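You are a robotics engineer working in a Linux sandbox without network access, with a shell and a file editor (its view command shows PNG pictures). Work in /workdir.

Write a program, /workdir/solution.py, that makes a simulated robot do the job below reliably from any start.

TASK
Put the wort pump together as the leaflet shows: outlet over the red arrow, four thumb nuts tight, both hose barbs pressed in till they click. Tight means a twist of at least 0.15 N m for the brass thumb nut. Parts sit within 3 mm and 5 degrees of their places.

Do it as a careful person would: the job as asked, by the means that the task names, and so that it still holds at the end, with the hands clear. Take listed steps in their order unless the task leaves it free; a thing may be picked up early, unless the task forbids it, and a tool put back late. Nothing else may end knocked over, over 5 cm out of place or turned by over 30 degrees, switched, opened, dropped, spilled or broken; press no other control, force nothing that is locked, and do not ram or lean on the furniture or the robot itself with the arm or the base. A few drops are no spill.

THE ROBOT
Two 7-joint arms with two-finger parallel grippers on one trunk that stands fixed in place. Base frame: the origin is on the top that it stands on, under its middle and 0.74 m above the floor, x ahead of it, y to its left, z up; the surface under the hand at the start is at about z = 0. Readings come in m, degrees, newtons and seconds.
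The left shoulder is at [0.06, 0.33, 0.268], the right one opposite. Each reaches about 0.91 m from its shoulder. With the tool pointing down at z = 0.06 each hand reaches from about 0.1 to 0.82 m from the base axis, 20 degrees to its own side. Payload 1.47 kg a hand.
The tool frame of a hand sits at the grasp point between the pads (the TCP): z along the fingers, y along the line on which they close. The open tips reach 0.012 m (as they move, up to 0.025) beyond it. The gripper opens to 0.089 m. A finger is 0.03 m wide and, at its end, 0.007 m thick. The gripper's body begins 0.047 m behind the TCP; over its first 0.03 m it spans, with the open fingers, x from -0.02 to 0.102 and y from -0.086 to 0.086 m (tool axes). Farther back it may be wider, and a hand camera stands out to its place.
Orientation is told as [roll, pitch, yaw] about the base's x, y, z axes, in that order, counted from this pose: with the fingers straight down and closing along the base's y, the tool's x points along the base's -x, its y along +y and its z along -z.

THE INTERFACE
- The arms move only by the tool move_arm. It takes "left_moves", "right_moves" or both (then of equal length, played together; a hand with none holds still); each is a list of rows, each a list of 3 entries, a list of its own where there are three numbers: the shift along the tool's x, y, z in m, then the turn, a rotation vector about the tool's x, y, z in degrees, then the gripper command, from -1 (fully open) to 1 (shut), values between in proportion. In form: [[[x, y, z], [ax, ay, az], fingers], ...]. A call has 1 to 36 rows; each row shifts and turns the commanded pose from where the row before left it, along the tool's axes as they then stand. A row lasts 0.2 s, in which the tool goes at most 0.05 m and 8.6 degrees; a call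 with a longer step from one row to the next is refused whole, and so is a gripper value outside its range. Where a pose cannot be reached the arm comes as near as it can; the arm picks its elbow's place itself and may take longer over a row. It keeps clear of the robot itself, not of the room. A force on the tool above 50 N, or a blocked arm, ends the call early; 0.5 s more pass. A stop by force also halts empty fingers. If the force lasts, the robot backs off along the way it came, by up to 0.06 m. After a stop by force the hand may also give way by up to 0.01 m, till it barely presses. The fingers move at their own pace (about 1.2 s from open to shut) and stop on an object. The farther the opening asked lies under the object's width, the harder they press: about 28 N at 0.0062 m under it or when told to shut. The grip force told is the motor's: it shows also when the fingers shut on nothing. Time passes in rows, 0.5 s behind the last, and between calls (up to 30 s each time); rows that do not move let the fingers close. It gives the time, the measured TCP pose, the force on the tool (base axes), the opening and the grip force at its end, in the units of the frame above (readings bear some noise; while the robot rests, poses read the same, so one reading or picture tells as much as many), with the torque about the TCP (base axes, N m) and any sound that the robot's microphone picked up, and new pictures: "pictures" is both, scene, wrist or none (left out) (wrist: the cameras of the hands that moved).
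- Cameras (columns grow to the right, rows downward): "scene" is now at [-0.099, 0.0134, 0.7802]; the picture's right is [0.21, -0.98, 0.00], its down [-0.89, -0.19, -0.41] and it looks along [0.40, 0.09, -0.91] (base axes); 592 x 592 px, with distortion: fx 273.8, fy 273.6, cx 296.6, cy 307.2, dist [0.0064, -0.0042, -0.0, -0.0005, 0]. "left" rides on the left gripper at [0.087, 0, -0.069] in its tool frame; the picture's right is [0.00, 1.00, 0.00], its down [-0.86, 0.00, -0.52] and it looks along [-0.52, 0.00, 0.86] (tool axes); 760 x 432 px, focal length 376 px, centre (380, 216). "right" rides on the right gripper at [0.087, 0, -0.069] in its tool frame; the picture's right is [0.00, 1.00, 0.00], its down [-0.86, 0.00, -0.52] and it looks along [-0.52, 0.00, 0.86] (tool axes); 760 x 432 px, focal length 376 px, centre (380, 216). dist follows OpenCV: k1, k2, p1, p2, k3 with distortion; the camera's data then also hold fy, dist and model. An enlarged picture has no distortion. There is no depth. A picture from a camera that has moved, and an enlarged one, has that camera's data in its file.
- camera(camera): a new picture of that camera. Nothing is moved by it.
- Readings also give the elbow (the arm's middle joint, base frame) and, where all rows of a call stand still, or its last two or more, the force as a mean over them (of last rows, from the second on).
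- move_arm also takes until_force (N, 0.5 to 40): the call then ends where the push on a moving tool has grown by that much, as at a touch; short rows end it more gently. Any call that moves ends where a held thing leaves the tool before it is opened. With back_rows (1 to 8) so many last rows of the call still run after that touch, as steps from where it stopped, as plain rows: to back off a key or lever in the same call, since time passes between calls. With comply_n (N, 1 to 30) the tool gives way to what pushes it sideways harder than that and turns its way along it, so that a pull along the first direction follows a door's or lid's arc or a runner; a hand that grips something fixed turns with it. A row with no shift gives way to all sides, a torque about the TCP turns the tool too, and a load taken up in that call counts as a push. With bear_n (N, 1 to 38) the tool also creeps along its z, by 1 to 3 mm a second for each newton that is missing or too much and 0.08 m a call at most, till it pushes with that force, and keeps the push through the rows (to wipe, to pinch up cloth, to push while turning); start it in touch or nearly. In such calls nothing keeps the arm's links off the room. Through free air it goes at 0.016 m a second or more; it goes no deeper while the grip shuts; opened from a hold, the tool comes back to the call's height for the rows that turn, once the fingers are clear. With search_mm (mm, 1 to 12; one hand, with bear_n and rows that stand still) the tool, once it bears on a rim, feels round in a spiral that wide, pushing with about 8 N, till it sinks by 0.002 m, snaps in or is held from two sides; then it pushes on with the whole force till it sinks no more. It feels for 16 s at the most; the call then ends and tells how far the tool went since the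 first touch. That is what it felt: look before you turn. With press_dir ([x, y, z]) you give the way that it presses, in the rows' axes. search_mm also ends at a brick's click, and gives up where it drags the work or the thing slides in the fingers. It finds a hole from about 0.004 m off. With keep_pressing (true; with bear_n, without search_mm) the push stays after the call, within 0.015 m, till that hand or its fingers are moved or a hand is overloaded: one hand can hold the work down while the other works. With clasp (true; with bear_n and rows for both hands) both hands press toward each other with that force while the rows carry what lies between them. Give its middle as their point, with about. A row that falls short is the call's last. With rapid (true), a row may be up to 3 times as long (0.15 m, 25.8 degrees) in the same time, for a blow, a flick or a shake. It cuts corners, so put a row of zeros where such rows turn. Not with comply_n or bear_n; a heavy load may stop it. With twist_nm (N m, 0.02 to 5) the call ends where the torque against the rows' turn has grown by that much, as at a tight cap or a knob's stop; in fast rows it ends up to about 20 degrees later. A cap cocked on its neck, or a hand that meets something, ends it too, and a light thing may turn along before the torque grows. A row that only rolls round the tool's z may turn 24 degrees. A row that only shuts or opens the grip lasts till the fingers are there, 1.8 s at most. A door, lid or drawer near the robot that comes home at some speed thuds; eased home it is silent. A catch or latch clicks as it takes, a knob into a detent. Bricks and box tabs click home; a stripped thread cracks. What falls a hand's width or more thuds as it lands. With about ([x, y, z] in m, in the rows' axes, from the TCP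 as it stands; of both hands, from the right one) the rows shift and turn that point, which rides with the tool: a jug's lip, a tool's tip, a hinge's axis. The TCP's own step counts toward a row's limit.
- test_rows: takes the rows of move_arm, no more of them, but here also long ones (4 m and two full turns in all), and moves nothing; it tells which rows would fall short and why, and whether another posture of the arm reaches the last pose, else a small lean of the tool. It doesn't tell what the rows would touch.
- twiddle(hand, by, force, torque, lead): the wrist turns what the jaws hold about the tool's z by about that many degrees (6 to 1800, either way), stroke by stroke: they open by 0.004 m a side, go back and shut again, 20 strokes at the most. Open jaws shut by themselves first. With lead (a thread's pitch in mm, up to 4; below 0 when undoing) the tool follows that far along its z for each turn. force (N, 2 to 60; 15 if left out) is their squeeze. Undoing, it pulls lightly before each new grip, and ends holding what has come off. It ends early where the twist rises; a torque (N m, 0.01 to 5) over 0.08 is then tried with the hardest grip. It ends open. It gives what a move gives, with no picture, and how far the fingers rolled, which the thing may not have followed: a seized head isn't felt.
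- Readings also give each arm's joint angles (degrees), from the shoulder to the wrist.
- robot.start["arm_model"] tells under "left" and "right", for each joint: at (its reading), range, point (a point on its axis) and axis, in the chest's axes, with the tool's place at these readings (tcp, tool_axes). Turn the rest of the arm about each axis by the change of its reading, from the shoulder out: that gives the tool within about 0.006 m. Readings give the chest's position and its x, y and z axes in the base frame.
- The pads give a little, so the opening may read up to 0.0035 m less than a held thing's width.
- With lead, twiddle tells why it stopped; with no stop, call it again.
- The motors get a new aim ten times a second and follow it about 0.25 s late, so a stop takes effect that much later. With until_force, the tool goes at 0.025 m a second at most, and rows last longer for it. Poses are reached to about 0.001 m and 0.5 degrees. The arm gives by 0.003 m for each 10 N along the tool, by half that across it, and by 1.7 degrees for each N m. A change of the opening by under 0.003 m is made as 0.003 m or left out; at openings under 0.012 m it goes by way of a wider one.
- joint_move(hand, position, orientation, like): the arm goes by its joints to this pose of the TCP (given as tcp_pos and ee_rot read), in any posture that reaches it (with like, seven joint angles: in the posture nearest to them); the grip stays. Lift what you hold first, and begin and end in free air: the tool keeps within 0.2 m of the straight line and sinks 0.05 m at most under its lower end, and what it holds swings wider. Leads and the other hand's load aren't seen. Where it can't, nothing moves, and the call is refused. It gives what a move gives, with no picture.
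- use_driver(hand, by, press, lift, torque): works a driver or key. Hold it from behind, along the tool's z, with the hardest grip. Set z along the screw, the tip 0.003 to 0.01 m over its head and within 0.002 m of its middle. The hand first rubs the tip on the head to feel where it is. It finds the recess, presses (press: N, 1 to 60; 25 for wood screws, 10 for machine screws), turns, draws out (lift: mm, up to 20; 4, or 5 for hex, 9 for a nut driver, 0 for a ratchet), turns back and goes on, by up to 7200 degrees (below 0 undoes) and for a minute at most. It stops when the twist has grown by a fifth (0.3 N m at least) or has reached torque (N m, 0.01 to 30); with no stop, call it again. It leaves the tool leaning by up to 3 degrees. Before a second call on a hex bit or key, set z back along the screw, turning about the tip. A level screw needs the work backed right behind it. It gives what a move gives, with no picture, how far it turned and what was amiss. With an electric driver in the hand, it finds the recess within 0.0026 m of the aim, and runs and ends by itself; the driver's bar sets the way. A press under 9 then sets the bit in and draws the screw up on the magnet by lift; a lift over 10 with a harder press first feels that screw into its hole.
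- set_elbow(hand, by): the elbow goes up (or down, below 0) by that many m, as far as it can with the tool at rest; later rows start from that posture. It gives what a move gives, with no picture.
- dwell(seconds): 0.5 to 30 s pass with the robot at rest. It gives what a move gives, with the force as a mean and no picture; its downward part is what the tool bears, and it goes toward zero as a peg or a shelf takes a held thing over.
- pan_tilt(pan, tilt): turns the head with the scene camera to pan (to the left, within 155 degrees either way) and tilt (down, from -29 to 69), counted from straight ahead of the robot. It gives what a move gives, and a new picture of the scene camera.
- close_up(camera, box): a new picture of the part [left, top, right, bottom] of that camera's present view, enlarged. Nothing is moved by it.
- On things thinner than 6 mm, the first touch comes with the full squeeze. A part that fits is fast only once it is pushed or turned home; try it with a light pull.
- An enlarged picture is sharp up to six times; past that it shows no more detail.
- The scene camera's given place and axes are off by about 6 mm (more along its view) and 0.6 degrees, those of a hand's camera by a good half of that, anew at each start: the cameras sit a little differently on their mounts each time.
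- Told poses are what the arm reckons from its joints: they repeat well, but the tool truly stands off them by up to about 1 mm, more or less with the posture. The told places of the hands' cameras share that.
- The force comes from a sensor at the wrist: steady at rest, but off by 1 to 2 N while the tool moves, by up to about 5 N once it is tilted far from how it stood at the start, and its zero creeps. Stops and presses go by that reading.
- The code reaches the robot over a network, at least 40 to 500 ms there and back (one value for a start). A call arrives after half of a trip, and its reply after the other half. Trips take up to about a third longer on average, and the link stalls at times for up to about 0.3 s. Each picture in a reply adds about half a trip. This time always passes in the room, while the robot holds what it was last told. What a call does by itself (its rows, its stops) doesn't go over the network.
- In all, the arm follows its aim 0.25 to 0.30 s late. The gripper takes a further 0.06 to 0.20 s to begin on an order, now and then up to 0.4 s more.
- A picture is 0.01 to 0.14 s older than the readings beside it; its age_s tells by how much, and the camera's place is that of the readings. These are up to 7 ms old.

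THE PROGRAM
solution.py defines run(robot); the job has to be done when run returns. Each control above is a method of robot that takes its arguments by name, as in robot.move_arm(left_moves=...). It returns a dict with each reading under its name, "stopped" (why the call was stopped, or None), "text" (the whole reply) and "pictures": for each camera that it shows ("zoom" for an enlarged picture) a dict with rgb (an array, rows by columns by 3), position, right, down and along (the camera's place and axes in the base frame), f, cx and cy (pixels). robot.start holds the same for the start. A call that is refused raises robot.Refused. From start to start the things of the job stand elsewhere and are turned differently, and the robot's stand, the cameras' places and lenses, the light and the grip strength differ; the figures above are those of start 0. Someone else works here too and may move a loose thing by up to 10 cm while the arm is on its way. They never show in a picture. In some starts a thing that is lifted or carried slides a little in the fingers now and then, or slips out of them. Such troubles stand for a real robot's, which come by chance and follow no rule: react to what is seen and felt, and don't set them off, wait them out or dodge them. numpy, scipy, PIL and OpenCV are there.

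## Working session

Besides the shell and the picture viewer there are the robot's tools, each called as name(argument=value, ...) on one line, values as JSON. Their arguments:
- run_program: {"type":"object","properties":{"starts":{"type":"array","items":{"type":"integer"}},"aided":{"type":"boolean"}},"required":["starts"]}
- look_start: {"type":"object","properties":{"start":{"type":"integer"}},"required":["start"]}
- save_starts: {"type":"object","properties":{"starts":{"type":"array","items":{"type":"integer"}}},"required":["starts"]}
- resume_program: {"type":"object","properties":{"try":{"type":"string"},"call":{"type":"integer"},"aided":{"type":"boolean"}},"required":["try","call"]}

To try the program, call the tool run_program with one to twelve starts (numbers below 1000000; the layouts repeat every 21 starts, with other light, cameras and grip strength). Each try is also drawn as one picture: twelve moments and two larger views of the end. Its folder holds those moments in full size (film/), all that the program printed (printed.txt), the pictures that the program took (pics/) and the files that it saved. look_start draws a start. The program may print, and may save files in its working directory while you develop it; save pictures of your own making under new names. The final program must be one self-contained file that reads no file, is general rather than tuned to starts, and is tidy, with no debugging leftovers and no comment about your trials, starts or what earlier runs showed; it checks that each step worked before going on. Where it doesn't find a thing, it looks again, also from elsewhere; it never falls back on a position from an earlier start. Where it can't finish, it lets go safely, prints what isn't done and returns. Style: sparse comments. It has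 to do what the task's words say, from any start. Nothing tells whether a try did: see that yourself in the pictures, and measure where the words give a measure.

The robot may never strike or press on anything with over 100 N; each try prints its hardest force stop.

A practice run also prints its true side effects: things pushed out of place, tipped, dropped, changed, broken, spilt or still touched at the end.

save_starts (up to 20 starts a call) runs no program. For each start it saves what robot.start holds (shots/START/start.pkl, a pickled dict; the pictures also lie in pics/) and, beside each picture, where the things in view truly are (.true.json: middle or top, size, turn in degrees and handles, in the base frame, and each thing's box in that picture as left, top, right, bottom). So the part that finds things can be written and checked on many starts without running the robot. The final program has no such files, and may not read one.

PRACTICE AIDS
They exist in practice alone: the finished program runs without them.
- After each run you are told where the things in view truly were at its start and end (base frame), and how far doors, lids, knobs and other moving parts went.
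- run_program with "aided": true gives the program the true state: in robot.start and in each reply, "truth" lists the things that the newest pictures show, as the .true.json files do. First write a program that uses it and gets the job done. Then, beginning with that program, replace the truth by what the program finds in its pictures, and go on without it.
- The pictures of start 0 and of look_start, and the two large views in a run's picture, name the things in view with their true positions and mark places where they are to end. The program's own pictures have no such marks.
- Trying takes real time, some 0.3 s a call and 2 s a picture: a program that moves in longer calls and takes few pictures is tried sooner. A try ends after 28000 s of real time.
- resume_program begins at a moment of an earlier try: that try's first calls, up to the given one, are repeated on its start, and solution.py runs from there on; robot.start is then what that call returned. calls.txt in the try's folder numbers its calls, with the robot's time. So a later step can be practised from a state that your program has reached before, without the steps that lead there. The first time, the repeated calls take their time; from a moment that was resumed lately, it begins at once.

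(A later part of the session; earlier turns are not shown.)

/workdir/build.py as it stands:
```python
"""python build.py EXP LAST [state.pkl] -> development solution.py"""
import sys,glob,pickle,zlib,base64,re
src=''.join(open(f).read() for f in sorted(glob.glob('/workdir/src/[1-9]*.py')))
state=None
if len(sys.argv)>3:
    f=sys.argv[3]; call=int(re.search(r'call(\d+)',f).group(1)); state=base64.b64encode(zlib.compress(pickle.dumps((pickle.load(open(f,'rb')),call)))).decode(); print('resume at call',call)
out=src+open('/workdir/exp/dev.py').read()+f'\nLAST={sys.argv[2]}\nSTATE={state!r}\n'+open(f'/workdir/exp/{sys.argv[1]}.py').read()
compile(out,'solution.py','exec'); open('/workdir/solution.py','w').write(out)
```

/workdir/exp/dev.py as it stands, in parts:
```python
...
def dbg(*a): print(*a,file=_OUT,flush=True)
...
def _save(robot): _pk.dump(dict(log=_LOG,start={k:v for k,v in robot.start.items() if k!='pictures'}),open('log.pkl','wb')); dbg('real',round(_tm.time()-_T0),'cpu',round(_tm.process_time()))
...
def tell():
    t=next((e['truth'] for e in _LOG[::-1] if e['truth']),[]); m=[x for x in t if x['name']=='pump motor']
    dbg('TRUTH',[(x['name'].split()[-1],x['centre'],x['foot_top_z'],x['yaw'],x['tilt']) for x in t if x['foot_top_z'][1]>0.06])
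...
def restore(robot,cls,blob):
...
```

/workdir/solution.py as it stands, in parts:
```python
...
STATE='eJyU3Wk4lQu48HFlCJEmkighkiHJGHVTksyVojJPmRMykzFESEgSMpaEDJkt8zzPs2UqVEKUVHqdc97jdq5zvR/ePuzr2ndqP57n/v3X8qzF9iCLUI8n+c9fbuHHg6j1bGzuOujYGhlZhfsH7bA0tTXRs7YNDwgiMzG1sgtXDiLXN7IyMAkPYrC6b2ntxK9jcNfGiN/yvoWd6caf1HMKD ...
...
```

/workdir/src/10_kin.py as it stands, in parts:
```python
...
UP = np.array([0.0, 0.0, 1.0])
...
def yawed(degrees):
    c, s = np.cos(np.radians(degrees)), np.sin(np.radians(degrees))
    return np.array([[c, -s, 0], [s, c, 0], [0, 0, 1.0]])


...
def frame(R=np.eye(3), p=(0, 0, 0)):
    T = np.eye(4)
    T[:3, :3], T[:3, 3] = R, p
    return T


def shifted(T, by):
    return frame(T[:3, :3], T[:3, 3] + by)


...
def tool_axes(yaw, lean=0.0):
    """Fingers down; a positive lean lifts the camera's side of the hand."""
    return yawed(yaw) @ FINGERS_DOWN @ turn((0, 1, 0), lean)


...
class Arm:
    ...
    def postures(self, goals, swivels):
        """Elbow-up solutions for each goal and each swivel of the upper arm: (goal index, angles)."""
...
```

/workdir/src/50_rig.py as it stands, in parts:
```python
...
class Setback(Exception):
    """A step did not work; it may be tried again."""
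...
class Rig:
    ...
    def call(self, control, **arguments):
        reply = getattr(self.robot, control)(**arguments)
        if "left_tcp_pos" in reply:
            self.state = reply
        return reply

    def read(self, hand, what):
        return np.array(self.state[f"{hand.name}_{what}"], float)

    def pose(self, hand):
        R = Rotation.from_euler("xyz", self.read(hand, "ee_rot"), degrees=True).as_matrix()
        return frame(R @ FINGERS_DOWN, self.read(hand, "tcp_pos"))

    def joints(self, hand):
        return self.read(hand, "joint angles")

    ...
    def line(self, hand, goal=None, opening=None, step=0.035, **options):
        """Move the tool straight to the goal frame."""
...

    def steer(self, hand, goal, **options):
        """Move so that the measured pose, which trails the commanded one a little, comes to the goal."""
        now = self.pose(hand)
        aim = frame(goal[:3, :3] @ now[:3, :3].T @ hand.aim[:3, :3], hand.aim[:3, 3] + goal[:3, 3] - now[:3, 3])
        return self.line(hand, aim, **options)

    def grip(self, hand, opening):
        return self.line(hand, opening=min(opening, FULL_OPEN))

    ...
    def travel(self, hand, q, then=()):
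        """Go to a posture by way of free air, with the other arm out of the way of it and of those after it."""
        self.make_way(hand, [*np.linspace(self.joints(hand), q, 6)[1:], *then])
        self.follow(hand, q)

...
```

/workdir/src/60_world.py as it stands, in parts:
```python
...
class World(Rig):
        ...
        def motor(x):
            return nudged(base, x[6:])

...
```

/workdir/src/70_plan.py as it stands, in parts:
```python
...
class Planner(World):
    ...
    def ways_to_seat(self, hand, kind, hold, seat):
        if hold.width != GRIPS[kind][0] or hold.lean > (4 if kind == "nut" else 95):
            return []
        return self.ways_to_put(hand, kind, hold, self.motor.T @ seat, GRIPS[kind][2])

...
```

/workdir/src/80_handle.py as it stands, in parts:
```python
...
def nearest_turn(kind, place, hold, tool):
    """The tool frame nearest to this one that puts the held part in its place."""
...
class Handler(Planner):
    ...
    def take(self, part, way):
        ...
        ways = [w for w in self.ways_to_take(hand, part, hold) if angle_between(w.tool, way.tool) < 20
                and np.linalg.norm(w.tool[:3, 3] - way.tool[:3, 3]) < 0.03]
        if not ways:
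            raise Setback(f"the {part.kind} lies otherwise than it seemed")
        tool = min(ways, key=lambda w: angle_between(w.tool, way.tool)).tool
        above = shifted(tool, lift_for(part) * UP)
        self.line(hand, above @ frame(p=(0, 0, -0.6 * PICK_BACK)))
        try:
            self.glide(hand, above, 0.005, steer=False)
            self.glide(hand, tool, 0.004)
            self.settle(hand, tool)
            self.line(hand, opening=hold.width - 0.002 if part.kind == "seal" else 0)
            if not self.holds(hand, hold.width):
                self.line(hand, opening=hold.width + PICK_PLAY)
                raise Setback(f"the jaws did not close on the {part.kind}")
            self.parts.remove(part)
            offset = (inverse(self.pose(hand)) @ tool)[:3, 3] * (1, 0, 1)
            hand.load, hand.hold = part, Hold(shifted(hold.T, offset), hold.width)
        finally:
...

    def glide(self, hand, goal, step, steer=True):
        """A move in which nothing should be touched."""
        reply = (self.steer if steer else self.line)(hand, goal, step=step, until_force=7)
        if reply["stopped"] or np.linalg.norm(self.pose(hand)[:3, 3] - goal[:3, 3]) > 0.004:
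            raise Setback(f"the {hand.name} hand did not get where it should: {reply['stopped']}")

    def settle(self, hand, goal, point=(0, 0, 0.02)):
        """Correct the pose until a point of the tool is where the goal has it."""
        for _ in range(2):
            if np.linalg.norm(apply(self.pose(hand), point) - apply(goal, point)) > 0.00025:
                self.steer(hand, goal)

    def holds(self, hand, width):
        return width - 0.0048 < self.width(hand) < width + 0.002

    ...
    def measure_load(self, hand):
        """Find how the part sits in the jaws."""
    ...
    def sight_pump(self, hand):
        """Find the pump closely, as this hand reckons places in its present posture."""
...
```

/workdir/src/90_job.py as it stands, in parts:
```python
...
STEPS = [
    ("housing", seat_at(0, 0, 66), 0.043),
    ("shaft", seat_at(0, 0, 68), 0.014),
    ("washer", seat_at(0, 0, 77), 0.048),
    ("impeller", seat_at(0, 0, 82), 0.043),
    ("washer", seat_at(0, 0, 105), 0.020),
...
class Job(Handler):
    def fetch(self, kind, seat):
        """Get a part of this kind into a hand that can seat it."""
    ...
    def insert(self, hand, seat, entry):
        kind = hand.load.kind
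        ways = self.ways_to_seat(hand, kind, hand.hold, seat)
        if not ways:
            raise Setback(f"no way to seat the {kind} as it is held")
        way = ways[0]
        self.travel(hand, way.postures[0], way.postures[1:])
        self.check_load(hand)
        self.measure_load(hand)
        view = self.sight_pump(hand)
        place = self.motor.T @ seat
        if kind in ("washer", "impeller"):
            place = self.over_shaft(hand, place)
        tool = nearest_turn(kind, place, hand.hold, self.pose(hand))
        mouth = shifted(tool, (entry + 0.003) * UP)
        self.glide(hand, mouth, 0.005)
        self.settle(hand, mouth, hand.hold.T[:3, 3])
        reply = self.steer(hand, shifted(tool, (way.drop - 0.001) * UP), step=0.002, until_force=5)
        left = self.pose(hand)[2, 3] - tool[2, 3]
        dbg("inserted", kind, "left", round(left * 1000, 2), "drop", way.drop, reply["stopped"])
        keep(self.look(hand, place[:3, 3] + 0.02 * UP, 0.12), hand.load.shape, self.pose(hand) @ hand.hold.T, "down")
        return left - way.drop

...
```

View /tmp/m.png

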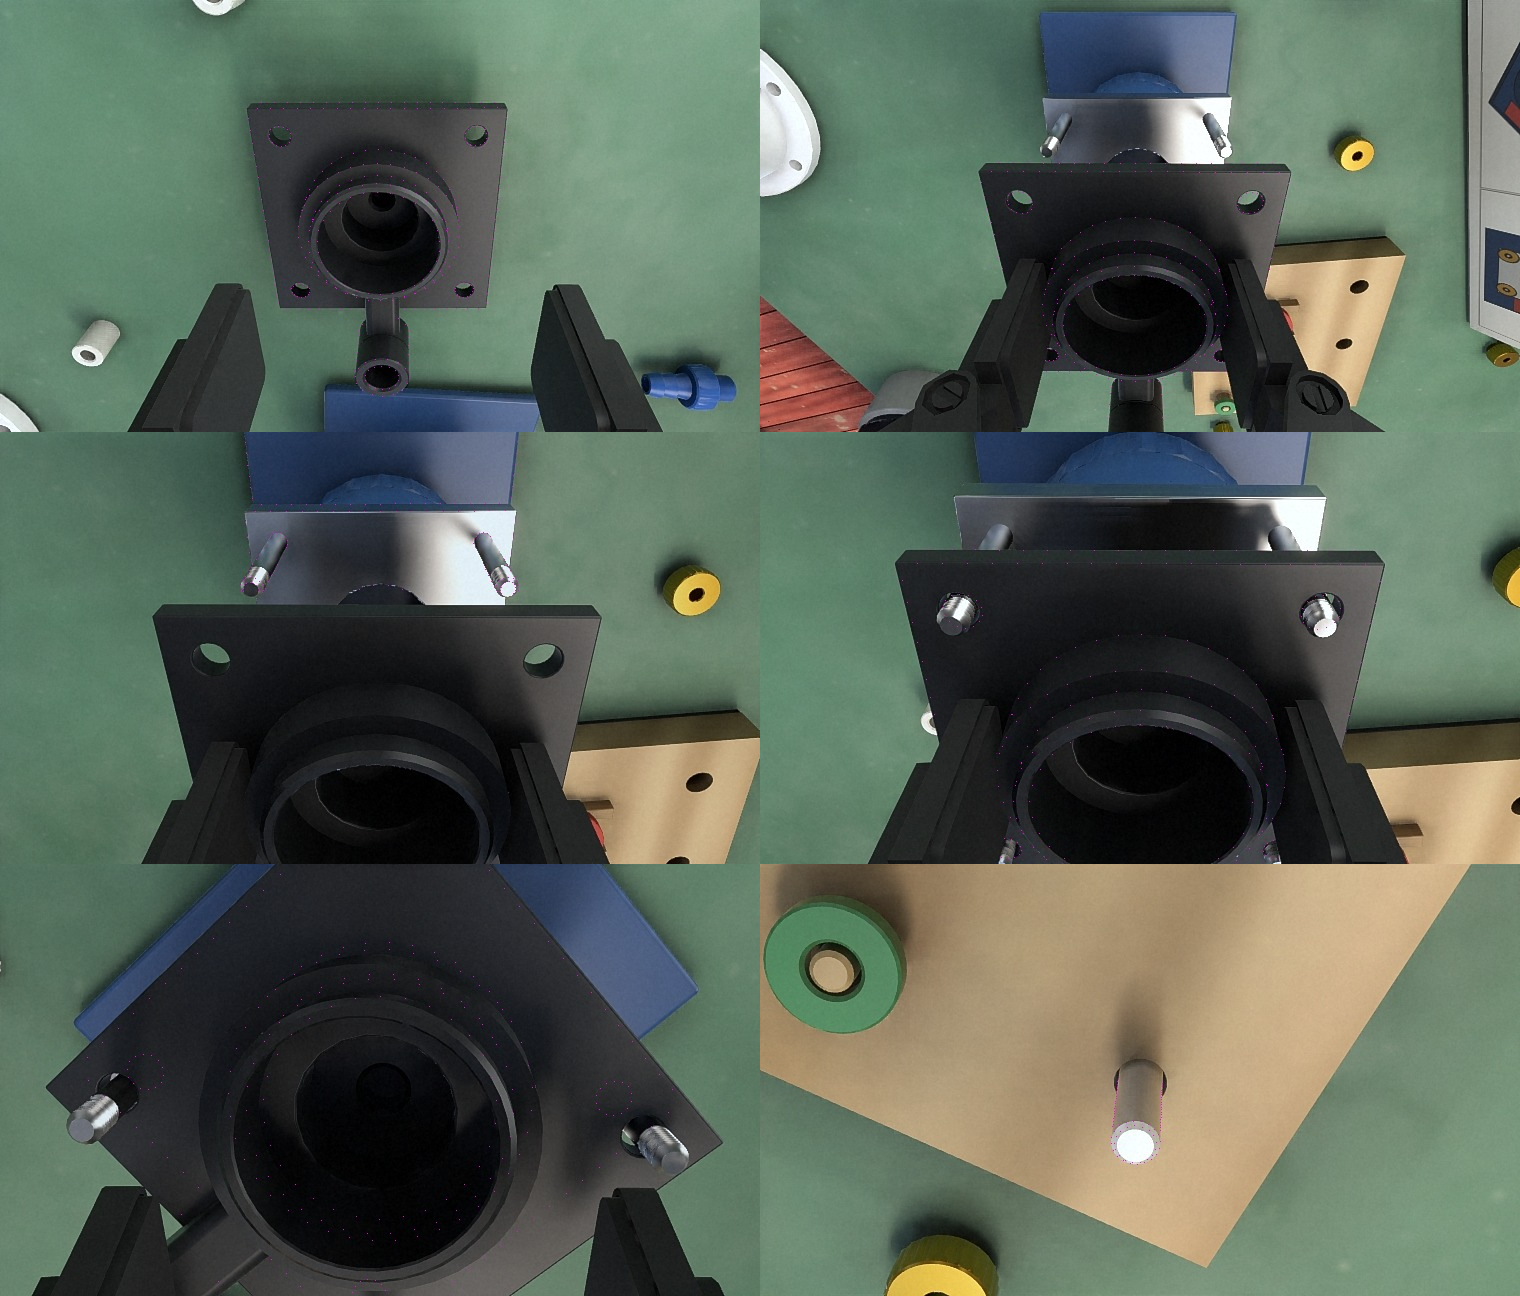

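```bash
cd /workdir; cat > exp/e6.py <<'E'
def run(robot):
    g,first=restore(robot,Job,STATE); h=g.hands[0]
    g.line(h,frame(tool_axes(-100),(0.42,0.2,0.22)))
    base=h.aim.copy(); out=[]
    def go(d,**kw):
        T=shifted(base,np.array(d)/1000); a=h.aim
        rows=[[(a[:3,:3].T@(T[:3,3]-a[:3,3])).tolist(),[0,0,0],-1]]+kw.pop('extra',[])
        g.call('move_arm',left_moves=rows,**kw); h.aim=T
        P=g.pose(h); e=(P[:3,3]-T[:3,3])*1000; r=Rotation.from_matrix(P[:3,:3]@T[:3,:3].T).as_rotvec(degrees=True)
        out.append(f'{np.round(d,1)} err {e.round(1)} rot {r.round(1)} q {g.joints(h)}')
    for y in [0,0,.3,.6,.9,1.2,1.5,1.8,1.5,1.2,.9,.6,.3,0,5,0,-5,0,0]: go((0,y,0))
    for x in [.3,.6,.9,1.2,1.5,1.8,1.5,1.2,.9,.6,.3,0,5,0,-5,0]: go((x,0,0))
    for z in [-5,-10,-15,-20,-25,-30,-25,-20,0]: go((0,0,z))
    z3=[[[0,0,0],[0,0,0],-1]]*8
    for z in [-20,0,-20,-20]: go((0,0,z),extra=z3)
    open('steps.txt','w').write('\n'.join(out)); _save(robot)
E
python build.py e6 6 runs/008_start2/state_00_call19.pkl
```

```text
resume at call 19
```

resume_program(try="008_start2", call=19, aided=true)

```text
start 2: the program ran to its end; ended at 91 s after 49 calls; force stops 0; side effects: none; picture: runs/010_start2/film.png
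truly, at the start (base frame, m): pump motor middle [0.332, 0.225, 0.065], turned -108.0 degrees; pump housing middle [0.356, 0.408, 0.025], turned -104.0 degrees; ceramic shaft middle [0.436, -0.088, 0.028], turned -103.0 degrees; thrust washer middle [0.382, -0.075, 0.039], turned -103.0 degrees; impeller middle [0.17, 0.086, 0.012], turned -36.0 degrees; thrust washer middle [0.329, -0.063, 0.039], turned -103.0 degrees; housing seal middle [0.377, 0.039, 0.039], turned -103.0 degrees; pump cover middle [0.349, 0.664, 0.014], turned 151.0 degrees; stud sleeve middle [0.218, 0.173, 0.009], turned 11.0 degrees; stud sleeve middle [0.382, 0.542, 0.009], turned -33.0 degrees; brass thumb nut middle [0.61, -0.112, 0.008], turned 102.0 degrees; brass thumb nut middle [0.474, 0.163, 0.008], turned 42.0 degrees; brass thumb nut middle [0.312, -0.163, 0.008], turned -137.0 degrees; brass thumb nut middle [0.407, -0.156, 0.008], turned -57.0 degrees; blue hose barb middle [0.486, 0.275, 0.011], turned 162.0 degrees; red hose barb middle [0.448, -0.22, 0.011], turned -122.0 degrees
truly, at the end (base frame, m): pump motor middle [0.332, 0.225, 0.065], turned -108.0 degrees; pump housing middle [0.356, 0.408, 0.025], turned -104.0 degrees; thrust washer middle [0.382, -0.075, 0.039], turned -103.0 degrees; impeller middle [0.17, 0.086, 0.012], turned -36.0 degrees; thrust washer middle [0.329, -0.063, 0.039], turned -103.0 degrees; housing seal middle [0.377, 0.039, 0.039], turned -103.0 degrees; pump cover middle [0.349, 0.664, 0.014], turned 151.0 degrees; stud sleeve middle [0.218, 0.173, 0.009], turned 11.0 degrees; stud sleeve middle [0.328, 0.511, 0.009], turned 171.0 degrees; stud sleeve middle [0.382, 0.542, 0.009], turned -33.0 degrees; stud sleeve middle [0.2, 0.376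, 0.009], turned 53.0 degrees; brass thumb nut middle [0.61, -0.112, 0.008], turned 102.0 degrees; brass thumb nut middle [0.474, 0.163, 0.008], turned 42.0 degrees; brass thumb nut middle [0.312, -0.163, 0.008], turned -137.0 degrees; brass thumb nut middle [0.407, -0.156, 0.008], turned -57.0 degrees; blue hose barb middle [0.486, 0.275, 0.011], turned 162.0 degrees
```

```bash
cd /workdir; cat runs/010_start2/steps.txt | tr -s ' '
```

```text
[0 0 0] err [-0.1 0.2 -0.1] rot [-0.1 -0.3 0.2] q [ 32.9 -16.7 -12.1 135.1 -4. 61. 103.4]
[0 0 0] err [ 0. 0.2 -0.1] rot [-0.1 -0.3 0.2] q [ 32.9 -16.7 -12.1 135.1 -4. 61. 103.4]
[0. 0.3 0. ] err [ 0. -0.1 -0.1] rot [-0.1 -0.3 0.2] q [ 32.9 -16.7 -12.1 135.1 -4. 61. 103.4]
[0. 0.6 0. ] err [ 0. -0.4 -0.1] rot [-0.1 -0.3 0.2] q [ 32.9 -16.7 -12.1 135.1 -4. 61. 103.4]
[0. 0.9 0. ] err [-0.4 0.2 0. ] rot [-0.1 -0.3 0.2] q [ 32.8 -16.8 -12.2 135.2 -4.1 61. 103.3]
[0. 1.2 0. ] err [-0.4 -0.1 0. ] rot [-0.1 -0.3 0.2] q [ 32.8 -16.8 -12.2 135.2 -4.1 61. 103.3]
[0. 1.5 0. ] err [-0.4 -0.5 0. ] rot [-0.1 -0.3 0.2] q [ 32.8 -16.8 -12.2 135.2 -4.1 61. 103.3]
[0. 1.8 0. ] err [-0.4 0.5 0.2] rot [-0.1 -0.3 0.2] q [ 32.8 -16.9 -12.2 135.3 -4.1 61. 103.2]
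[0. 1.5 0. ] err [-0.4 0.7 0.2] rot [-0.1 -0.3 0.2] q [ 32.8 -16.9 -12.2 135.3 -4.1 61. 103.2]
[0. 1.2 0. ] err [-0.2 -0.3 0. ] rot [-0.1 -0.3 0.2] q [ 32.8 -16.8 -12.1 135.2 -4.1 61. 103.3]
[0. 0.9 0. ] err [-0.2 0.1 0.1] rot [-0.1 -0.3 0.2] q [ 32.8 -16.8 -12.1 135.2 -4.1 61. 103.3]
[0. 0.6 0. ] err [-0.2 0.4 0.1] rot [-0.1 -0.3 0.2] q [ 32.8 -16.8 -12.1 135.2 -4.1 61. 103.3]
[0. 0.3 0. ] err [ 0.2 -0.1 0.1] rot [-0.1 -0.3 0.2] q [ 32.9 -16.6 -12.1 135.1 -4. 61. 103.4]
[0 0 0] err [0.2 0.3 0.2] rot [-0.1 -0.3 0.2] q [ 32.9 -16.6 -12.1 135.1 -4. 61. 103.4]
[0 5 0] err [-0.1 -0. 0.1] rot [-0.1 -0.3 0.2] q [ 32.5 -17.1 -12.4 135.4 -4.2 61.1 102.9]
[0 0 0] err [0.4 0.3 0.1] rot [-0. -0.2 0.2] q [ 32.8 -16.6 -12. 135.1 -4. 61. 103.3]
[ 0 -5 0] err [-0.3 -0.1 0. ] rot [-0.1 -0.3 0.2] q [ 33. -16.3 -11.5 134.8 -3.8 61. 103.9]
[0 0 0] err [ 0.3 -0.1 0.3] rot [-0.1 -0.3 0.2] q [ 32.7 -16.6 -11.9 135.1 -3.9 61. 103.4]
[0 0 0] err [ 0.2 -0.2 0.2] rot [-0.1 -0.3 0.2] q [ 32.7 -16.6 -11.9 135. -3.9 61. 103.4]
[0.3 0. 0. ] err [-0.1 -0.2 0.2] rot [-0.1 -0.3 0.2] q [ 32.7 -16.6 -11.9 135.1 -3.9 61. 103.4]
[0.6 0. 0. ] err [-0.4 -0.2 0.2] rot [-0.1 -0.3 0.2] q [ 32.7 -16.6 -11.9 135.1 -3.9 61. 103.4]
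[0.9 0. 0. ] err [0.2 0.2 0. ] rot [-0.1 -0.3 0.2] q [ 32.6 -16.4 -11.9 134.9 -3.9 61. 103.3]
[1.2 0. 0. ] err [-0.1 0.1 0.1] rot [-0.1 -0.3 0.2] q [ 32.6 -16.4 -11.9 134.9 -3.9 61. 103.3]
[1.5 0. 0. ] err [-0.4 0.1 0.1] rot [-0.1 -0.3 0.2] q [ 32.6 -16.4 -11.9 134.9 -3.9 61. 103.3]
[1.8 0. 0. ] err [0.3 0.6 0.1] rot [-0.1 -0.3 0.2] q [ 32.6 -16.3 -12. 134.8 -3.9 61. 103.2]
[1.5 0. 0. ] err [-0.3 0.2 0.1] rot [-0.1 -0.3 0.2] q [ 32.6 -16.4 -11.9 134.9 -3.9 61. 103.3]
[1.2 0. 0. ] err [0. 0.2 0. ] rot [-0.1 -0.3 0.2] q [ 32.6 -16.4 -11.9 134.9 -3.9 61. 103.3]
[0.9 0. 0. ] err [0.3 0.2 0. ] rot [-0.1 -0.3 0.2] q [ 32.6 -16.4 -11.9 134.9 -3.9 61. 103.3]
[0.6 0. 0. ] err [0.6 0.2 0. ] rot [-0.1 -0.3 0.2] q [ 32.6 -16.4 -11.9 134.9 -3.9 61. 103.3]
[0.3 0. 0. ] err [-0.1 -0.4 0. ] rot [-0.1 -0.3 0.2] q [ 32.6 -16.6 -11.8 135.1 -3.9 61. 103.4]
[0 0 0] err [ 0.3 -0.3 0. ] rot [-0.1 -0.3 0.2] q [ 32.6 -16.6 -11.8 135.1 -3.9 61. 103.4]
[5 0 0] err [-0.2 0.1 0. ] rot [-0. -0.2 0.2] q [ 32.5 -15.8 -12. 134.3 -3.8 60.9 103. ]
[0 0 0] err [ 0.4 -0.4 -0.1] rot [-0.1 -0.3 0.2] q [ 32.5 -16.6 -11.7 135.1 -3.9 60.9 103.3]
[-5 0 0] err [ 0. 0.3 -0.4] rot [-0.1 -0.3 0.2] q [ 32.5 -17.6 -11.5 136. -4. 61.1 103.7]
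[0 0 0] err [-0.3 -0.3 0.2] rot [-0.1 -0.3 0.2] q [ 32.4 -16.6 -11.6 135.1 -3.9 61. 103.4]
[ 0 0 -5] err [-0.3 -0.2 -0.5] rot [-0. -0.2 0.2] q [ 32.4 -16.3 -11.6 135.7 -3.8 60.1 103.3]
[ 0 0 -10] err [-0.2 0.6 -0.4] rot [-0. -0.2 0.2] q [ 32.3 -16. -11.7 136.4 -3.8 59.1 103.2]
[ 0 0 -15] err [0.1 0. 0.1] rot [-0.1 -0.3 0.2] q [ 32.2 -15.7 -11.7 136.8 -3.8 58.3 103.2]
[ 0 0 -20] err [ 0.2 -0.1 0.1] rot [-0.1 -0.3 0.2] q [ 32.2 -15.3 -11.7 137.3 -3.7 57.4 103.1]
[ 0 0 -25] err [ 0. -0.1 -0.5] rot [-0. -0.2 0.2] q [ 32.2 -14.8 -11.7 137.9 -3.6 56.5 103.1]
[ 0 0 -30] err [ 0.2 0.1 -0.2] rot [-0. -0.2 0.2] q [ 32.1 -14.5 -11.7 138.4 -3.6 55.6 103. ]
[ 0 0 -25] err [-0.1 0.1 0.6] rot [-0.1 -0.3 0.2] q [ 32. -15. -11.5 137.9 -3.6 56.6 103.1]
[ 0 0 -20] err [-0.1 0. 0. ] rot [-0.1 -0.3 0.2] q [ 32. -15.3 -11.5 137.4 -3.7 57.4 103.1]
[0 0 0] err [ 0.1 0.2 -0.3] rot [-0. -0.1 0.1] q [ 34.7 -16.6 -13.8 135. -4.6 61.1 103.8]
[ 0 0 -20] err [-0.1 0.1 -0.5] rot [-0. -0.1 0.2] q [ 34.5 -15.3 -13.8 137.3 -4.4 57.6 103.6]
[0 0 0] err [-0.5 0.3 -0.2] rot [-0. -0.1 0.2] q [ 34.2 -16.7 -13.3 135.1 -4.4 61.2 103.7]
[ 0 0 -20] err [-0.2 0. 0.5] rot [ 0.1 -0.1 0.2] q [ 34. -15.3 -13.4 137.2 -4.2 57.8 103.5]
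[ 0 0 -20] err [-0.2 0. 0.5] rot [ 0.1 -0.1 0.2] q [ 34. -15.3 -13.4 137.2 -4.2 57.8 103.5]
```

```bash
cd /workdir
python - <<'E'
import re
s=open('src/50_rig.py').read()
a=s.index('    def steer('); b=s.index('    def grip(')
s=s[:a]+s[b:]
open('src/50_rig.py','w').write(s)
s=open('src/80_handle.py').read()
a=s.index('    def glide('); b=s.index('    def holds(')
s=s[:a]+'''    def glide(self, hand, goal, step):
        """A move in which nothing should be touched."""
        reply = self.line(hand, goal, step=step, until_force=7)
        if reply["stopped"] or np.linalg.norm(self.pose(hand)[:3, 3] - goal[:3, 3]) > 0.004:
            raise Setback(f"the {hand.name} hand did not get where it should: {reply['stopped']}")

'''+s[b:]
s=s.replace("self.glide(hand, above, 0.005, steer=False)\n            self.glide(hand, tool, 0.004)\n            self.settle(hand, tool)","self.glide(hand, above, 0.005)\n            self.glide(hand, tool, 0.004)")
s=s.replace("self.steer(","self.line(")
open('src/80_handle.py','w').write(s)
s=open('src/90_job.py').read()
s=s.replace("        self.settle(hand, mouth, hand.hold.T[:3, 3])\n","").replace("self.steer(","self.line(")
open('src/90_job.py','w').write(s)
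E
cat > exp/e6.py <<'E'
def run(robot):
    g,first=restore(robot,Job,STATE)
    try:
        kind,seat,entry=STEPS[0]
        hand=g.fetch(kind,seat); way=g.ways_to_seat(hand,kind,hand.hold,seat)[0]
        g.travel(hand,way.postures[0],way.postures[1:]); g.measure_load(hand); g.sight_pump(hand)
        tool=nearest_turn(kind,g.motor.T@seat,hand.hold,g.pose(hand))
        for opts in (dict(until_force=15),dict(until_force=15,comply_n=2)):
            for off in ((0,0,0),(1,0,0),(0,-1,0),(-1,1,1),(2,0,0)):
                T=frame(yawed(off[2])@tool[:3,:3],tool[:3,3]+(off[0]/1000,off[1]/1000,0))
                g.line(hand,shifted(T,(entry+.004)*UP))
                r=g.line(hand,shifted(T,-.003*UP),step=.004,**opts)
                dbg('RESULT',opts,off,((g.pose(hand)-tool)[:3,3]*1000).round(1),g.read(hand,'wrist_force'),g.read(hand,'wrist_torque'))
                g.line(hand,shifted(g.pose(hand),(tool[2,3]+entry+.004-g.pose(hand)[2,3])*UP),step=.004,until_force=20)
        g.line(hand,shifted(tool,.075*UP)); g.measure_load(hand); g.sight_pump(hand); tell()
    except Exception: dbg(_tb.format_exc()); print('ERR')
    _save(robot)
E
python build.py e6 6 runs/008_start2/state_00_call19.pkl
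cat > o.sh <<'E'
#!/bin/bash
# o.sh RUN [grep pattern]
sed 's/\(left\|right\) joints allow[^/]*//; s/the force on the tool changed by as much as was asked; the commanded pose now lies on the row.s line, as far along as the tool got/FORCE/' /workdir/runs/$1*/out.txt | grep -E "${2:-.}" | cut -c1-${3:-330}
E
chmod +x o.sh
```

```text
resume at call 19
```

resume_program(try="008_start2", call=19, aided=true)

```text
start 2: the program ran to its end; ended at 112 s after 47 calls; force stops 0; side effects: wp housing is still touched; picture: runs/011_start2/film.png
truly, at the start (base frame, m): pump motor middle [0.332, 0.225, 0.065], turned -108.0 degrees; pump housing middle [0.356, 0.408, 0.025], turned -104.0 degrees; ceramic shaft middle [0.436, -0.088, 0.028], turned -103.0 degrees; thrust washer middle [0.382, -0.075, 0.039], turned -103.0 degrees; impeller middle [0.17, 0.086, 0.012], turned -36.0 degrees; thrust washer middle [0.329, -0.063, 0.039], turned -103.0 degrees; housing seal middle [0.377, 0.039, 0.039], turned -103.0 degrees; pump cover middle [0.349, 0.664, 0.014], turned 151.0 degrees; stud sleeve middle [0.218, 0.173, 0.009], turned 11.0 degrees; stud sleeve middle [0.382, 0.542, 0.009], turned -33.0 degrees; brass thumb nut middle [0.61, -0.112, 0.008], turned 102.0 degrees; brass thumb nut middle [0.474, 0.163, 0.008], turned 42.0 degrees; brass thumb nut middle [0.312, -0.163, 0.008], turned -137.0 degrees; brass thumb nut middle [0.407, -0.156, 0.008], turned -57.0 degrees; blue hose barb middle [0.486, 0.275, 0.011], turned 162.0 degrees; red hose barb middle [0.448, -0.22, 0.011], turned -122.0 degrees
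truly, at the end (base frame, m): pump motor middle [0.332, 0.225, 0.065], turned -108.0 degrees; pump housing middle [0.327, 0.212, 0.168], turned -109.0 degrees; thrust washer middle [0.382, -0.075, 0.039], turned -103.0 degrees; impeller middle [0.17, 0.086, 0.012], turned -36.0 degrees; thrust washer middle [0.329, -0.063, 0.039], turned -103.0 degrees; housing seal middle [0.377, 0.039, 0.039], turned -103.0 degrees; pump cover middle [0.349, 0.664, 0.014], turned 151.0 degrees; stud sleeve middle [0.218, 0.173, 0.009], turned 11.0 degrees; stud sleeve middle [0.328, 0.511, 0.009], turned 171.0 degrees; stud sleeve middle [0.382, 0.542, 0.009], turned -33.0 degrees; stud sleeve middle [0.2, 0.376, 0.009], turned 53.0 degrees; brass thumb nut middle [0.61, -0.112, 0.008], turned 102.0 degrees; brass thumb nut middle [0.474, 0.163, 0.008], turned 42.0 degrees; brass thumb nut middle [0.312, -0.163, 0.008], turned -137.0 degrees; brass thumb nut middle [0.407, -0.156, 0.008], turned -57.0 degrees; blue hose barb middle [0.486, 0.275, 0.011], turned 162.0 degrees
```

```bash
cd /workdir; ./o.sh 011 | tail -52
```

```text
   12 joint l t55.7 [0.3318, 0.2249, 0.1912] [-0.1, 0.1, -109.0] F [0.3, 0.2, -0.9] w 0.058 27.2  
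   13 close_up {'camera': 'left', 'box': [0, 0, 760, 432]} 
in hand housing 0.63 0.81 shift [-0.52  0.28  0.35] turn [-0.01  0.13  0.15]
   14 close_up {'camera': 'left', 'box': [111, 42, 643, 345]} 
pump [ 3.3308e+02  2.2516e+02 -9.0000e-02] [ 1.1000e-01 -5.0000e-02 -1.0862e+02]
   15 move_ l t57.4 [0.3329, 0.2267, 0.1645] [0.2, -0.3, -108.5] F [0.0, -0.2, -1.2] w 0.058 27.6  
   16 move_ l t60.8 [0.3334, 0.226, 0.1173] [0.1, -0.2, -108.6] F [-0.9, 0.4, 3.9] w 0.058 27.7 {'until_force': 15} 
RESULT {'until_force': 15} (0, 0, 0) [ 0.6 -0.1 -0.2] [-0.9  0.4  3.9] [0.08 0.06 0.  ]
   17 move_ l t64.0 [0.3326, 0.2263, 0.1621] [0.2, -0.2, -108.5] F [0.1, -0.1, -1.2] w 0.058 27.0 {'until_force': 20} 
   18 move_ l t64.9 [0.3339, 0.2256, 0.1644] [0.2, -0.2, -108.5] F [-0.1, 0.0, -1.1] w 0.058 27.2  
   19 move_ l t66.6 [0.3338, 0.2258, 0.1579] [0.1, -0.2, -108.6] F [-0.2, 0.0, -1.0] w 0.058 27.8 {'until_force': 15} / stopped in row 5 (left hand): FORCE
RESULT {'until_force': 15} (1, 0, 0) [ 1.  -0.3 40.4] [-0.2  0.  -1. ] [ 0.03  0.   -0.01]
   20 move_ l t67.7 [0.3338, 0.2261, 0.1655] [0.2, -0.2, -108.5] F [0.0, 0.1, -1.1] w 0.058 27.6 {'until_force': 20} 
   21 move_ l t68.7 [0.333, 0.2258, 0.1649] [0.2, -0.2, -108.5] F [0.1, -0.1, -1.0] w 0.058 27.6  
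   22 move_ l t70.9 [0.3332, 0.2253, 0.1485] [0.1, -0.2, -108.6] F [-0.7, -0.1, -1.2] w 0.058 27.6 {'until_force': 15} / stopped in row 7 (left hand): FORCE
RESULT {'until_force': 15} (0, -1, 0) [ 0.4 -0.8 31. ] [-0.7 -0.1 -1.2] [ 0.05 -0.03 -0.01]
   23 move_ l t72.5 [0.3334, 0.2252, 0.1653] [0.2, -0.2, -108.5] F [-0.1, 0.1, -1.0] w 0.058 27.9 {'until_force': 20} 
   24 move_ l t73.5 [0.3315, 0.2271, 0.1647] [0.1, -0.2, -107.3] F [-0.5, 0.0, -1.1] w 0.058 27.7  
   25 move_ l t75.7 [0.3323, 0.2266, 0.149] [0.3, -0.3, -107.6] F [0.6, -0.2, -1.2] w 0.058 27.8 {'until_force': 15} / stopped in row 8 (left hand): FORCE
RESULT {'until_force': 15} (-1, 1, 1) [-0.5  0.5 31.5] [ 0.6 -0.2 -1.2] [-0.04 -0.07 -0.02]
   26 move_ l t77.2 [0.3321, 0.2265, 0.1649] [-0.1, 0.1, -107.1] F [0.0, -0.2, -1.0] w 0.058 27.6 {'until_force': 20} 
   27 move_ l t78.2 [0.3342, 0.2265, 0.1643] [-0.1, 0.1, -108.1] F [-0.3, 0.2, -1.0] w 0.058 27.4  
   28 move_ l t80.0 [0.3351, 0.2259, 0.1584] [0.0, 0.1, -108.1] F [-0.4, -0.6, 0.8] w 0.058 28.1 {'until_force': 15} / stopped in row 5 (left hand): FORCE
RESULT {'until_force': 15} (2, 0, 0) [ 2.3 -0.2 40.9] [-0.4 -0.6  0.8] [ 0.06 -0.07 -0.01]
   29 move_ l t81.1 [0.3344, 0.2265, 0.1637] [-0.1, 0.1, -108.1] F [-0.2, 0.0, -1.0] w 0.058 27.7 {'until_force': 20} 
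   30 move_ l t82.0 [0.332, 0.2263, 0.1648] [-0.1, -0.6, -108.6] F [0.1, -0.4, -1.2] w 0.058 27.3  
   31 move_ l t85.5 [0.3324, 0.2259, 0.1158] [0.0, -0.3, -108.5] F [0.3, 0.2, 0.3] w 0.058 27.6 {'until_force': 15, 'comply_n': 2} 
RESULT {'until_force': 15, 'comply_n': 2} (0, 0, 0) [-0.4 -0.2 -1.7] [0.3 0.2 0.3] [ 0.05 -0.09  0.01]
   32 move_ l t88.9 [0.3318, 0.226, 0.1647] [0.0, -0.4, -108.6] F [-0.1, -0.1, -0.9] w 0.058 27.0 {'until_force': 20} 
   33 move_ l t89.8 [0.3339, 0.2266, 0.1648] [0.0, -0.4, -108.6] F [-0.1, -0.1, -1.0] w 0.058 27.6  
   34 move_ l t91.9 [0.3337, 0.2266, 0.1481] [-0.1, -0.4, -108.5] F [-0.9, 0.3, 0.8] w 0.058 27.7 {'until_force': 15, 'comply_n': 2} / stopped in row 7 (left hand): FORCE
RESULT {'until_force': 15, 'comply_n': 2} (1, 0, 0) [ 0.9  0.5 30.6] [-0.9  0.3  0.8] [0.02 0.02 0.  ]
   35 move_ l t93.6 [0.3334, 0.2265, 0.1649] [0.0, -0.4, -108.5] F [0.0, 0.0, -1.0] w 0.058 27.5 {'until_force': 20} 
   36 move_ l t94.6 [0.3331, 0.2251, 0.1643] [0.0, -0.4, -108.6] F [-0.2, -0.2, -1.1] w 0.058 27.3  
   37 move_ l t96.8 [0.3332, 0.225, 0.147] [0.0, 0.3, -108.4] F [-0.3, 0.1, -1.0] w 0.058 27.6 {'until_force': 15, 'comply_n': 2} / stopped in row 8 (left hand): FORCE
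RESULT {'until_force': 15, 'comply_n': 2} (0, -1, 0) [ 0.4 -1.1 29.5] [-0.3  0.1 -1. ] [ 0.03 -0.02  0.01]
   38 move_ l t98.5 [0.3329, 0.225, 0.1651] [0.0, 0.3, -108.4] F [0.0, 0.3, -1.0] w 0.058 27.8 {'until_force': 20} 
   39 move_ l t99.5 [0.3324, 0.2268, 0.165] [0.0, -0.4, -107.3] F [-0.2, 0.0, -1.2] w 0.058 27.2  
   40 move_ l t102.8 [0.3327, 0.2265, 0.1165] [0.1, -0.4, -107.5] F [1.8, -1.6, -0.9] w 0.058 27.1 {'until_force': 15, 'comply_n': 2} 
RESULT {'until_force': 15, 'comply_n': 2} (-1, 1, 1) [-0.1  0.4 -1. ] [ 1.8 -1.6 -0.9] [ 0.   -0.1  -0.08]
   41 move_ l t106.2 [0.3328, 0.2267, 0.1649] [0.0, -0.4, -107.4] F [0.1, -0.1, -0.8] w 0.058 27.5 {'until_force': 20} 
   42 move_ l t107.1 [0.3356, 0.2266, 0.1655] [-0.1, -0.4, -108.6] F [-0.1, -0.1, -1.1] w 0.058 27.8  
   43 move_ l t108.8 [0.3369, 0.2256, 0.1583] [0.0, -0.3, -108.6] F [-0.7, 0.0, 0.3] w 0.058 27.3 {'until_force': 15, 'comply_n': 2} / stopped in row 5 (left hand): FORCE
RESULT {'until_force': 15, 'comply_n': 2} (2, 0, 0) [ 4.1 -0.5 40.8] [-0.7  0.   0.3] [ 0.02 -0.07 -0.01]
   44 move_ l t110.0 [0.3364, 0.2256, 0.1641] [-0.1, -0.3, -108.6] F [-0.2, -0.4, -1.0] w 0.058 27.2 {'until_force': 20} 
   45 move_ l t111.0 [0.3326, 0.226, 0.193] [0.0, -0.3, -108.6] F [0.1, 0.1, -0.8] w 0.058 27.4  
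   46 close_up {'camera': 'left', 'box': [0, 0, 760, 432]} 
in hand housing 0.64 0.82 shift [ 0.06 -0.02 -0.93] turn [-0.01  0.31  0.38]
   47 close_up {'camera': 'left', 'box': [113, 44, 641, 344]} 
pump [ 3.3312e+02  2.2512e+02 -3.2000e-01] [ 1.1000e-01 -6.0000e-02 -1.0867e+02]
TRUTH [('motor', [0.332, 0.225, 0.065], [0.0, 0.13], -108.0, 0), ('housing', [0.327, 0.212, 0.168], [0.142, 0.193], -109.0, 0)]
real 154 cpu 4
```

```bash
cd /workdir; cat > exp/e6.py <<'E'
def run(robot):
    g,first=restore(robot,Job,STATE)
    try:
        kind,seat,entry=STEPS[0]
        hand=g.fetch(kind,seat); way=g.ways_to_seat(hand,kind,hand.hold,seat)[0]
        g.travel(hand,way.postures[0],way.postures[1:]); g.measure_load(hand); g.sight_pump(hand)
        tool=nearest_turn(kind,g.motor.T@seat,hand.hold,g.pose(hand))
        def res(*a): dbg('RESULT',*a,((g.pose(hand)-tool)[:3,3]*1000).round(1),g.read(hand,'wrist_force'),g.read(hand,'wrist_torque'))
        for mode in ('search','wiggle'):
            for off in ((1,0,0),(0,-1,0),(-1,1,1),(2,0,0),(0,1.5,-1)):
                T=frame(yawed(off[2])@tool[:3,:3],tool[:3,3]+(off[0]/1000,off[1]/1000,0))
                g.line(hand,shifted(T,(entry+.004)*UP))
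                r=g.line(hand,shifted(T,-.003*UP),step=.004,until_force=8)
                res(mode,off)
                for _ in range(3):
                    if g.pose(hand)[2,3]-tool[2,3]<0.002: break
                    if mode=='search': g.line(hand,bear_n=10,search_mm=3)
                    else:
                        a=np.arange(25)*np.pi/4; rad=np.minimum(1,np.minimum(a,a[-1]-a)/3)*0.0015; P=np.c_[rad*np.cos(a),rad*np.sin(a),0*a]
                        g.call('move_arm',left_moves=[[d.tolist(),[0,0,0],1] for d in np.diff(P,axis=0)],bear_n=6); hand.aim=g.pose(hand)
                    res('  then')
                g.line(hand,shifted(g.pose(hand),(tool[2,3]+entry+.004-g.pose(hand)[2,3])*UP),step=.004,until_force=20)
        g.line(hand,shifted(tool,.075*UP)); g.measure_load(hand); g.sight_pump(hand); tell()
    except Exception: dbg(_tb.format_exc()); print('ERR')
    _save(robot)
E
python build.py e6 6 runs/008_start2/state_00_call19.pkl
```

```text
resume at call 19
```

resume_program(try="008_start2", call=19, aided=true)

```text
start 2: the program ran to its end; ended at 243 s after 68 calls; force stops 0; side effects: wp housing is still touched; picture: runs/012_start2/film.png
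truly, at the start (base frame, m): pump motor middle [0.332, 0.225, 0.065], turned -108.0 degrees; pump housing middle [0.356, 0.408, 0.025], turned -104.0 degrees; ceramic shaft middle [0.436, -0.088, 0.028], turned -103.0 degrees; thrust washer middle [0.382, -0.075, 0.039], turned -103.0 degrees; impeller middle [0.17, 0.086, 0.012], turned -36.0 degrees; thrust washer middle [0.329, -0.063, 0.039], turned -103.0 degrees; housing seal middle [0.377, 0.039, 0.039], turned -103.0 degrees; pump cover middle [0.349, 0.664, 0.014], turned 151.0 degrees; stud sleeve middle [0.218, 0.173, 0.009], turned 11.0 degrees; stud sleeve middle [0.382, 0.542, 0.009], turned -33.0 degrees; brass thumb nut middle [0.61, -0.112, 0.008], turned 102.0 degrees; brass thumb nut middle [0.474, 0.163, 0.008], turned 42.0 degrees; brass thumb nut middle [0.312, -0.163, 0.008], turned -137.0 degrees; brass thumb nut middle [0.407, -0.156, 0.008], turned -57.0 degrees; blue hose barb middle [0.486, 0.275, 0.011], turned 162.0 degrees; red hose barb middle [0.448, -0.22, 0.011], turned -122.0 degrees
truly, at the end (base frame, m): pump motor middle [0.333, 0.225, 0.065], turned -109.0 degrees; pump housing middle [0.328, 0.213, 0.168], turned -110.0 degrees; thrust washer middle [0.382, -0.075, 0.039], turned -103.0 degrees; impeller middle [0.17, 0.086, 0.012], turned -36.0 degrees; thrust washer middle [0.329, -0.063, 0.039], turned -103.0 degrees; housing seal middle [0.377, 0.039, 0.039], turned -103.0 degrees; pump cover middle [0.349, 0.664, 0.014], turned 151.0 degrees; stud sleeve middle [0.218, 0.173, 0.009], turned 11.0 degrees; stud sleeve middle [0.328, 0.511, 0.009], turned 171.0 degrees; stud sleeve middle [0.382, 0.542, 0.009], turned -33.0 degrees; stud sleeve middle [0.2, 0.376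, 0.009], turned 53.0 degrees; brass thumb nut middle [0.61, -0.112, 0.008], turned 102.0 degrees; brass thumb nut middle [0.474, 0.163, 0.008], turned 42.0 degrees; brass thumb nut middle [0.312, -0.163, 0.008], turned -137.0 degrees; brass thumb nut middle [0.407, -0.156, 0.008], turned -57.0 degrees; blue hose barb middle [0.486, 0.275, 0.011], turned 162.0 degrees
```

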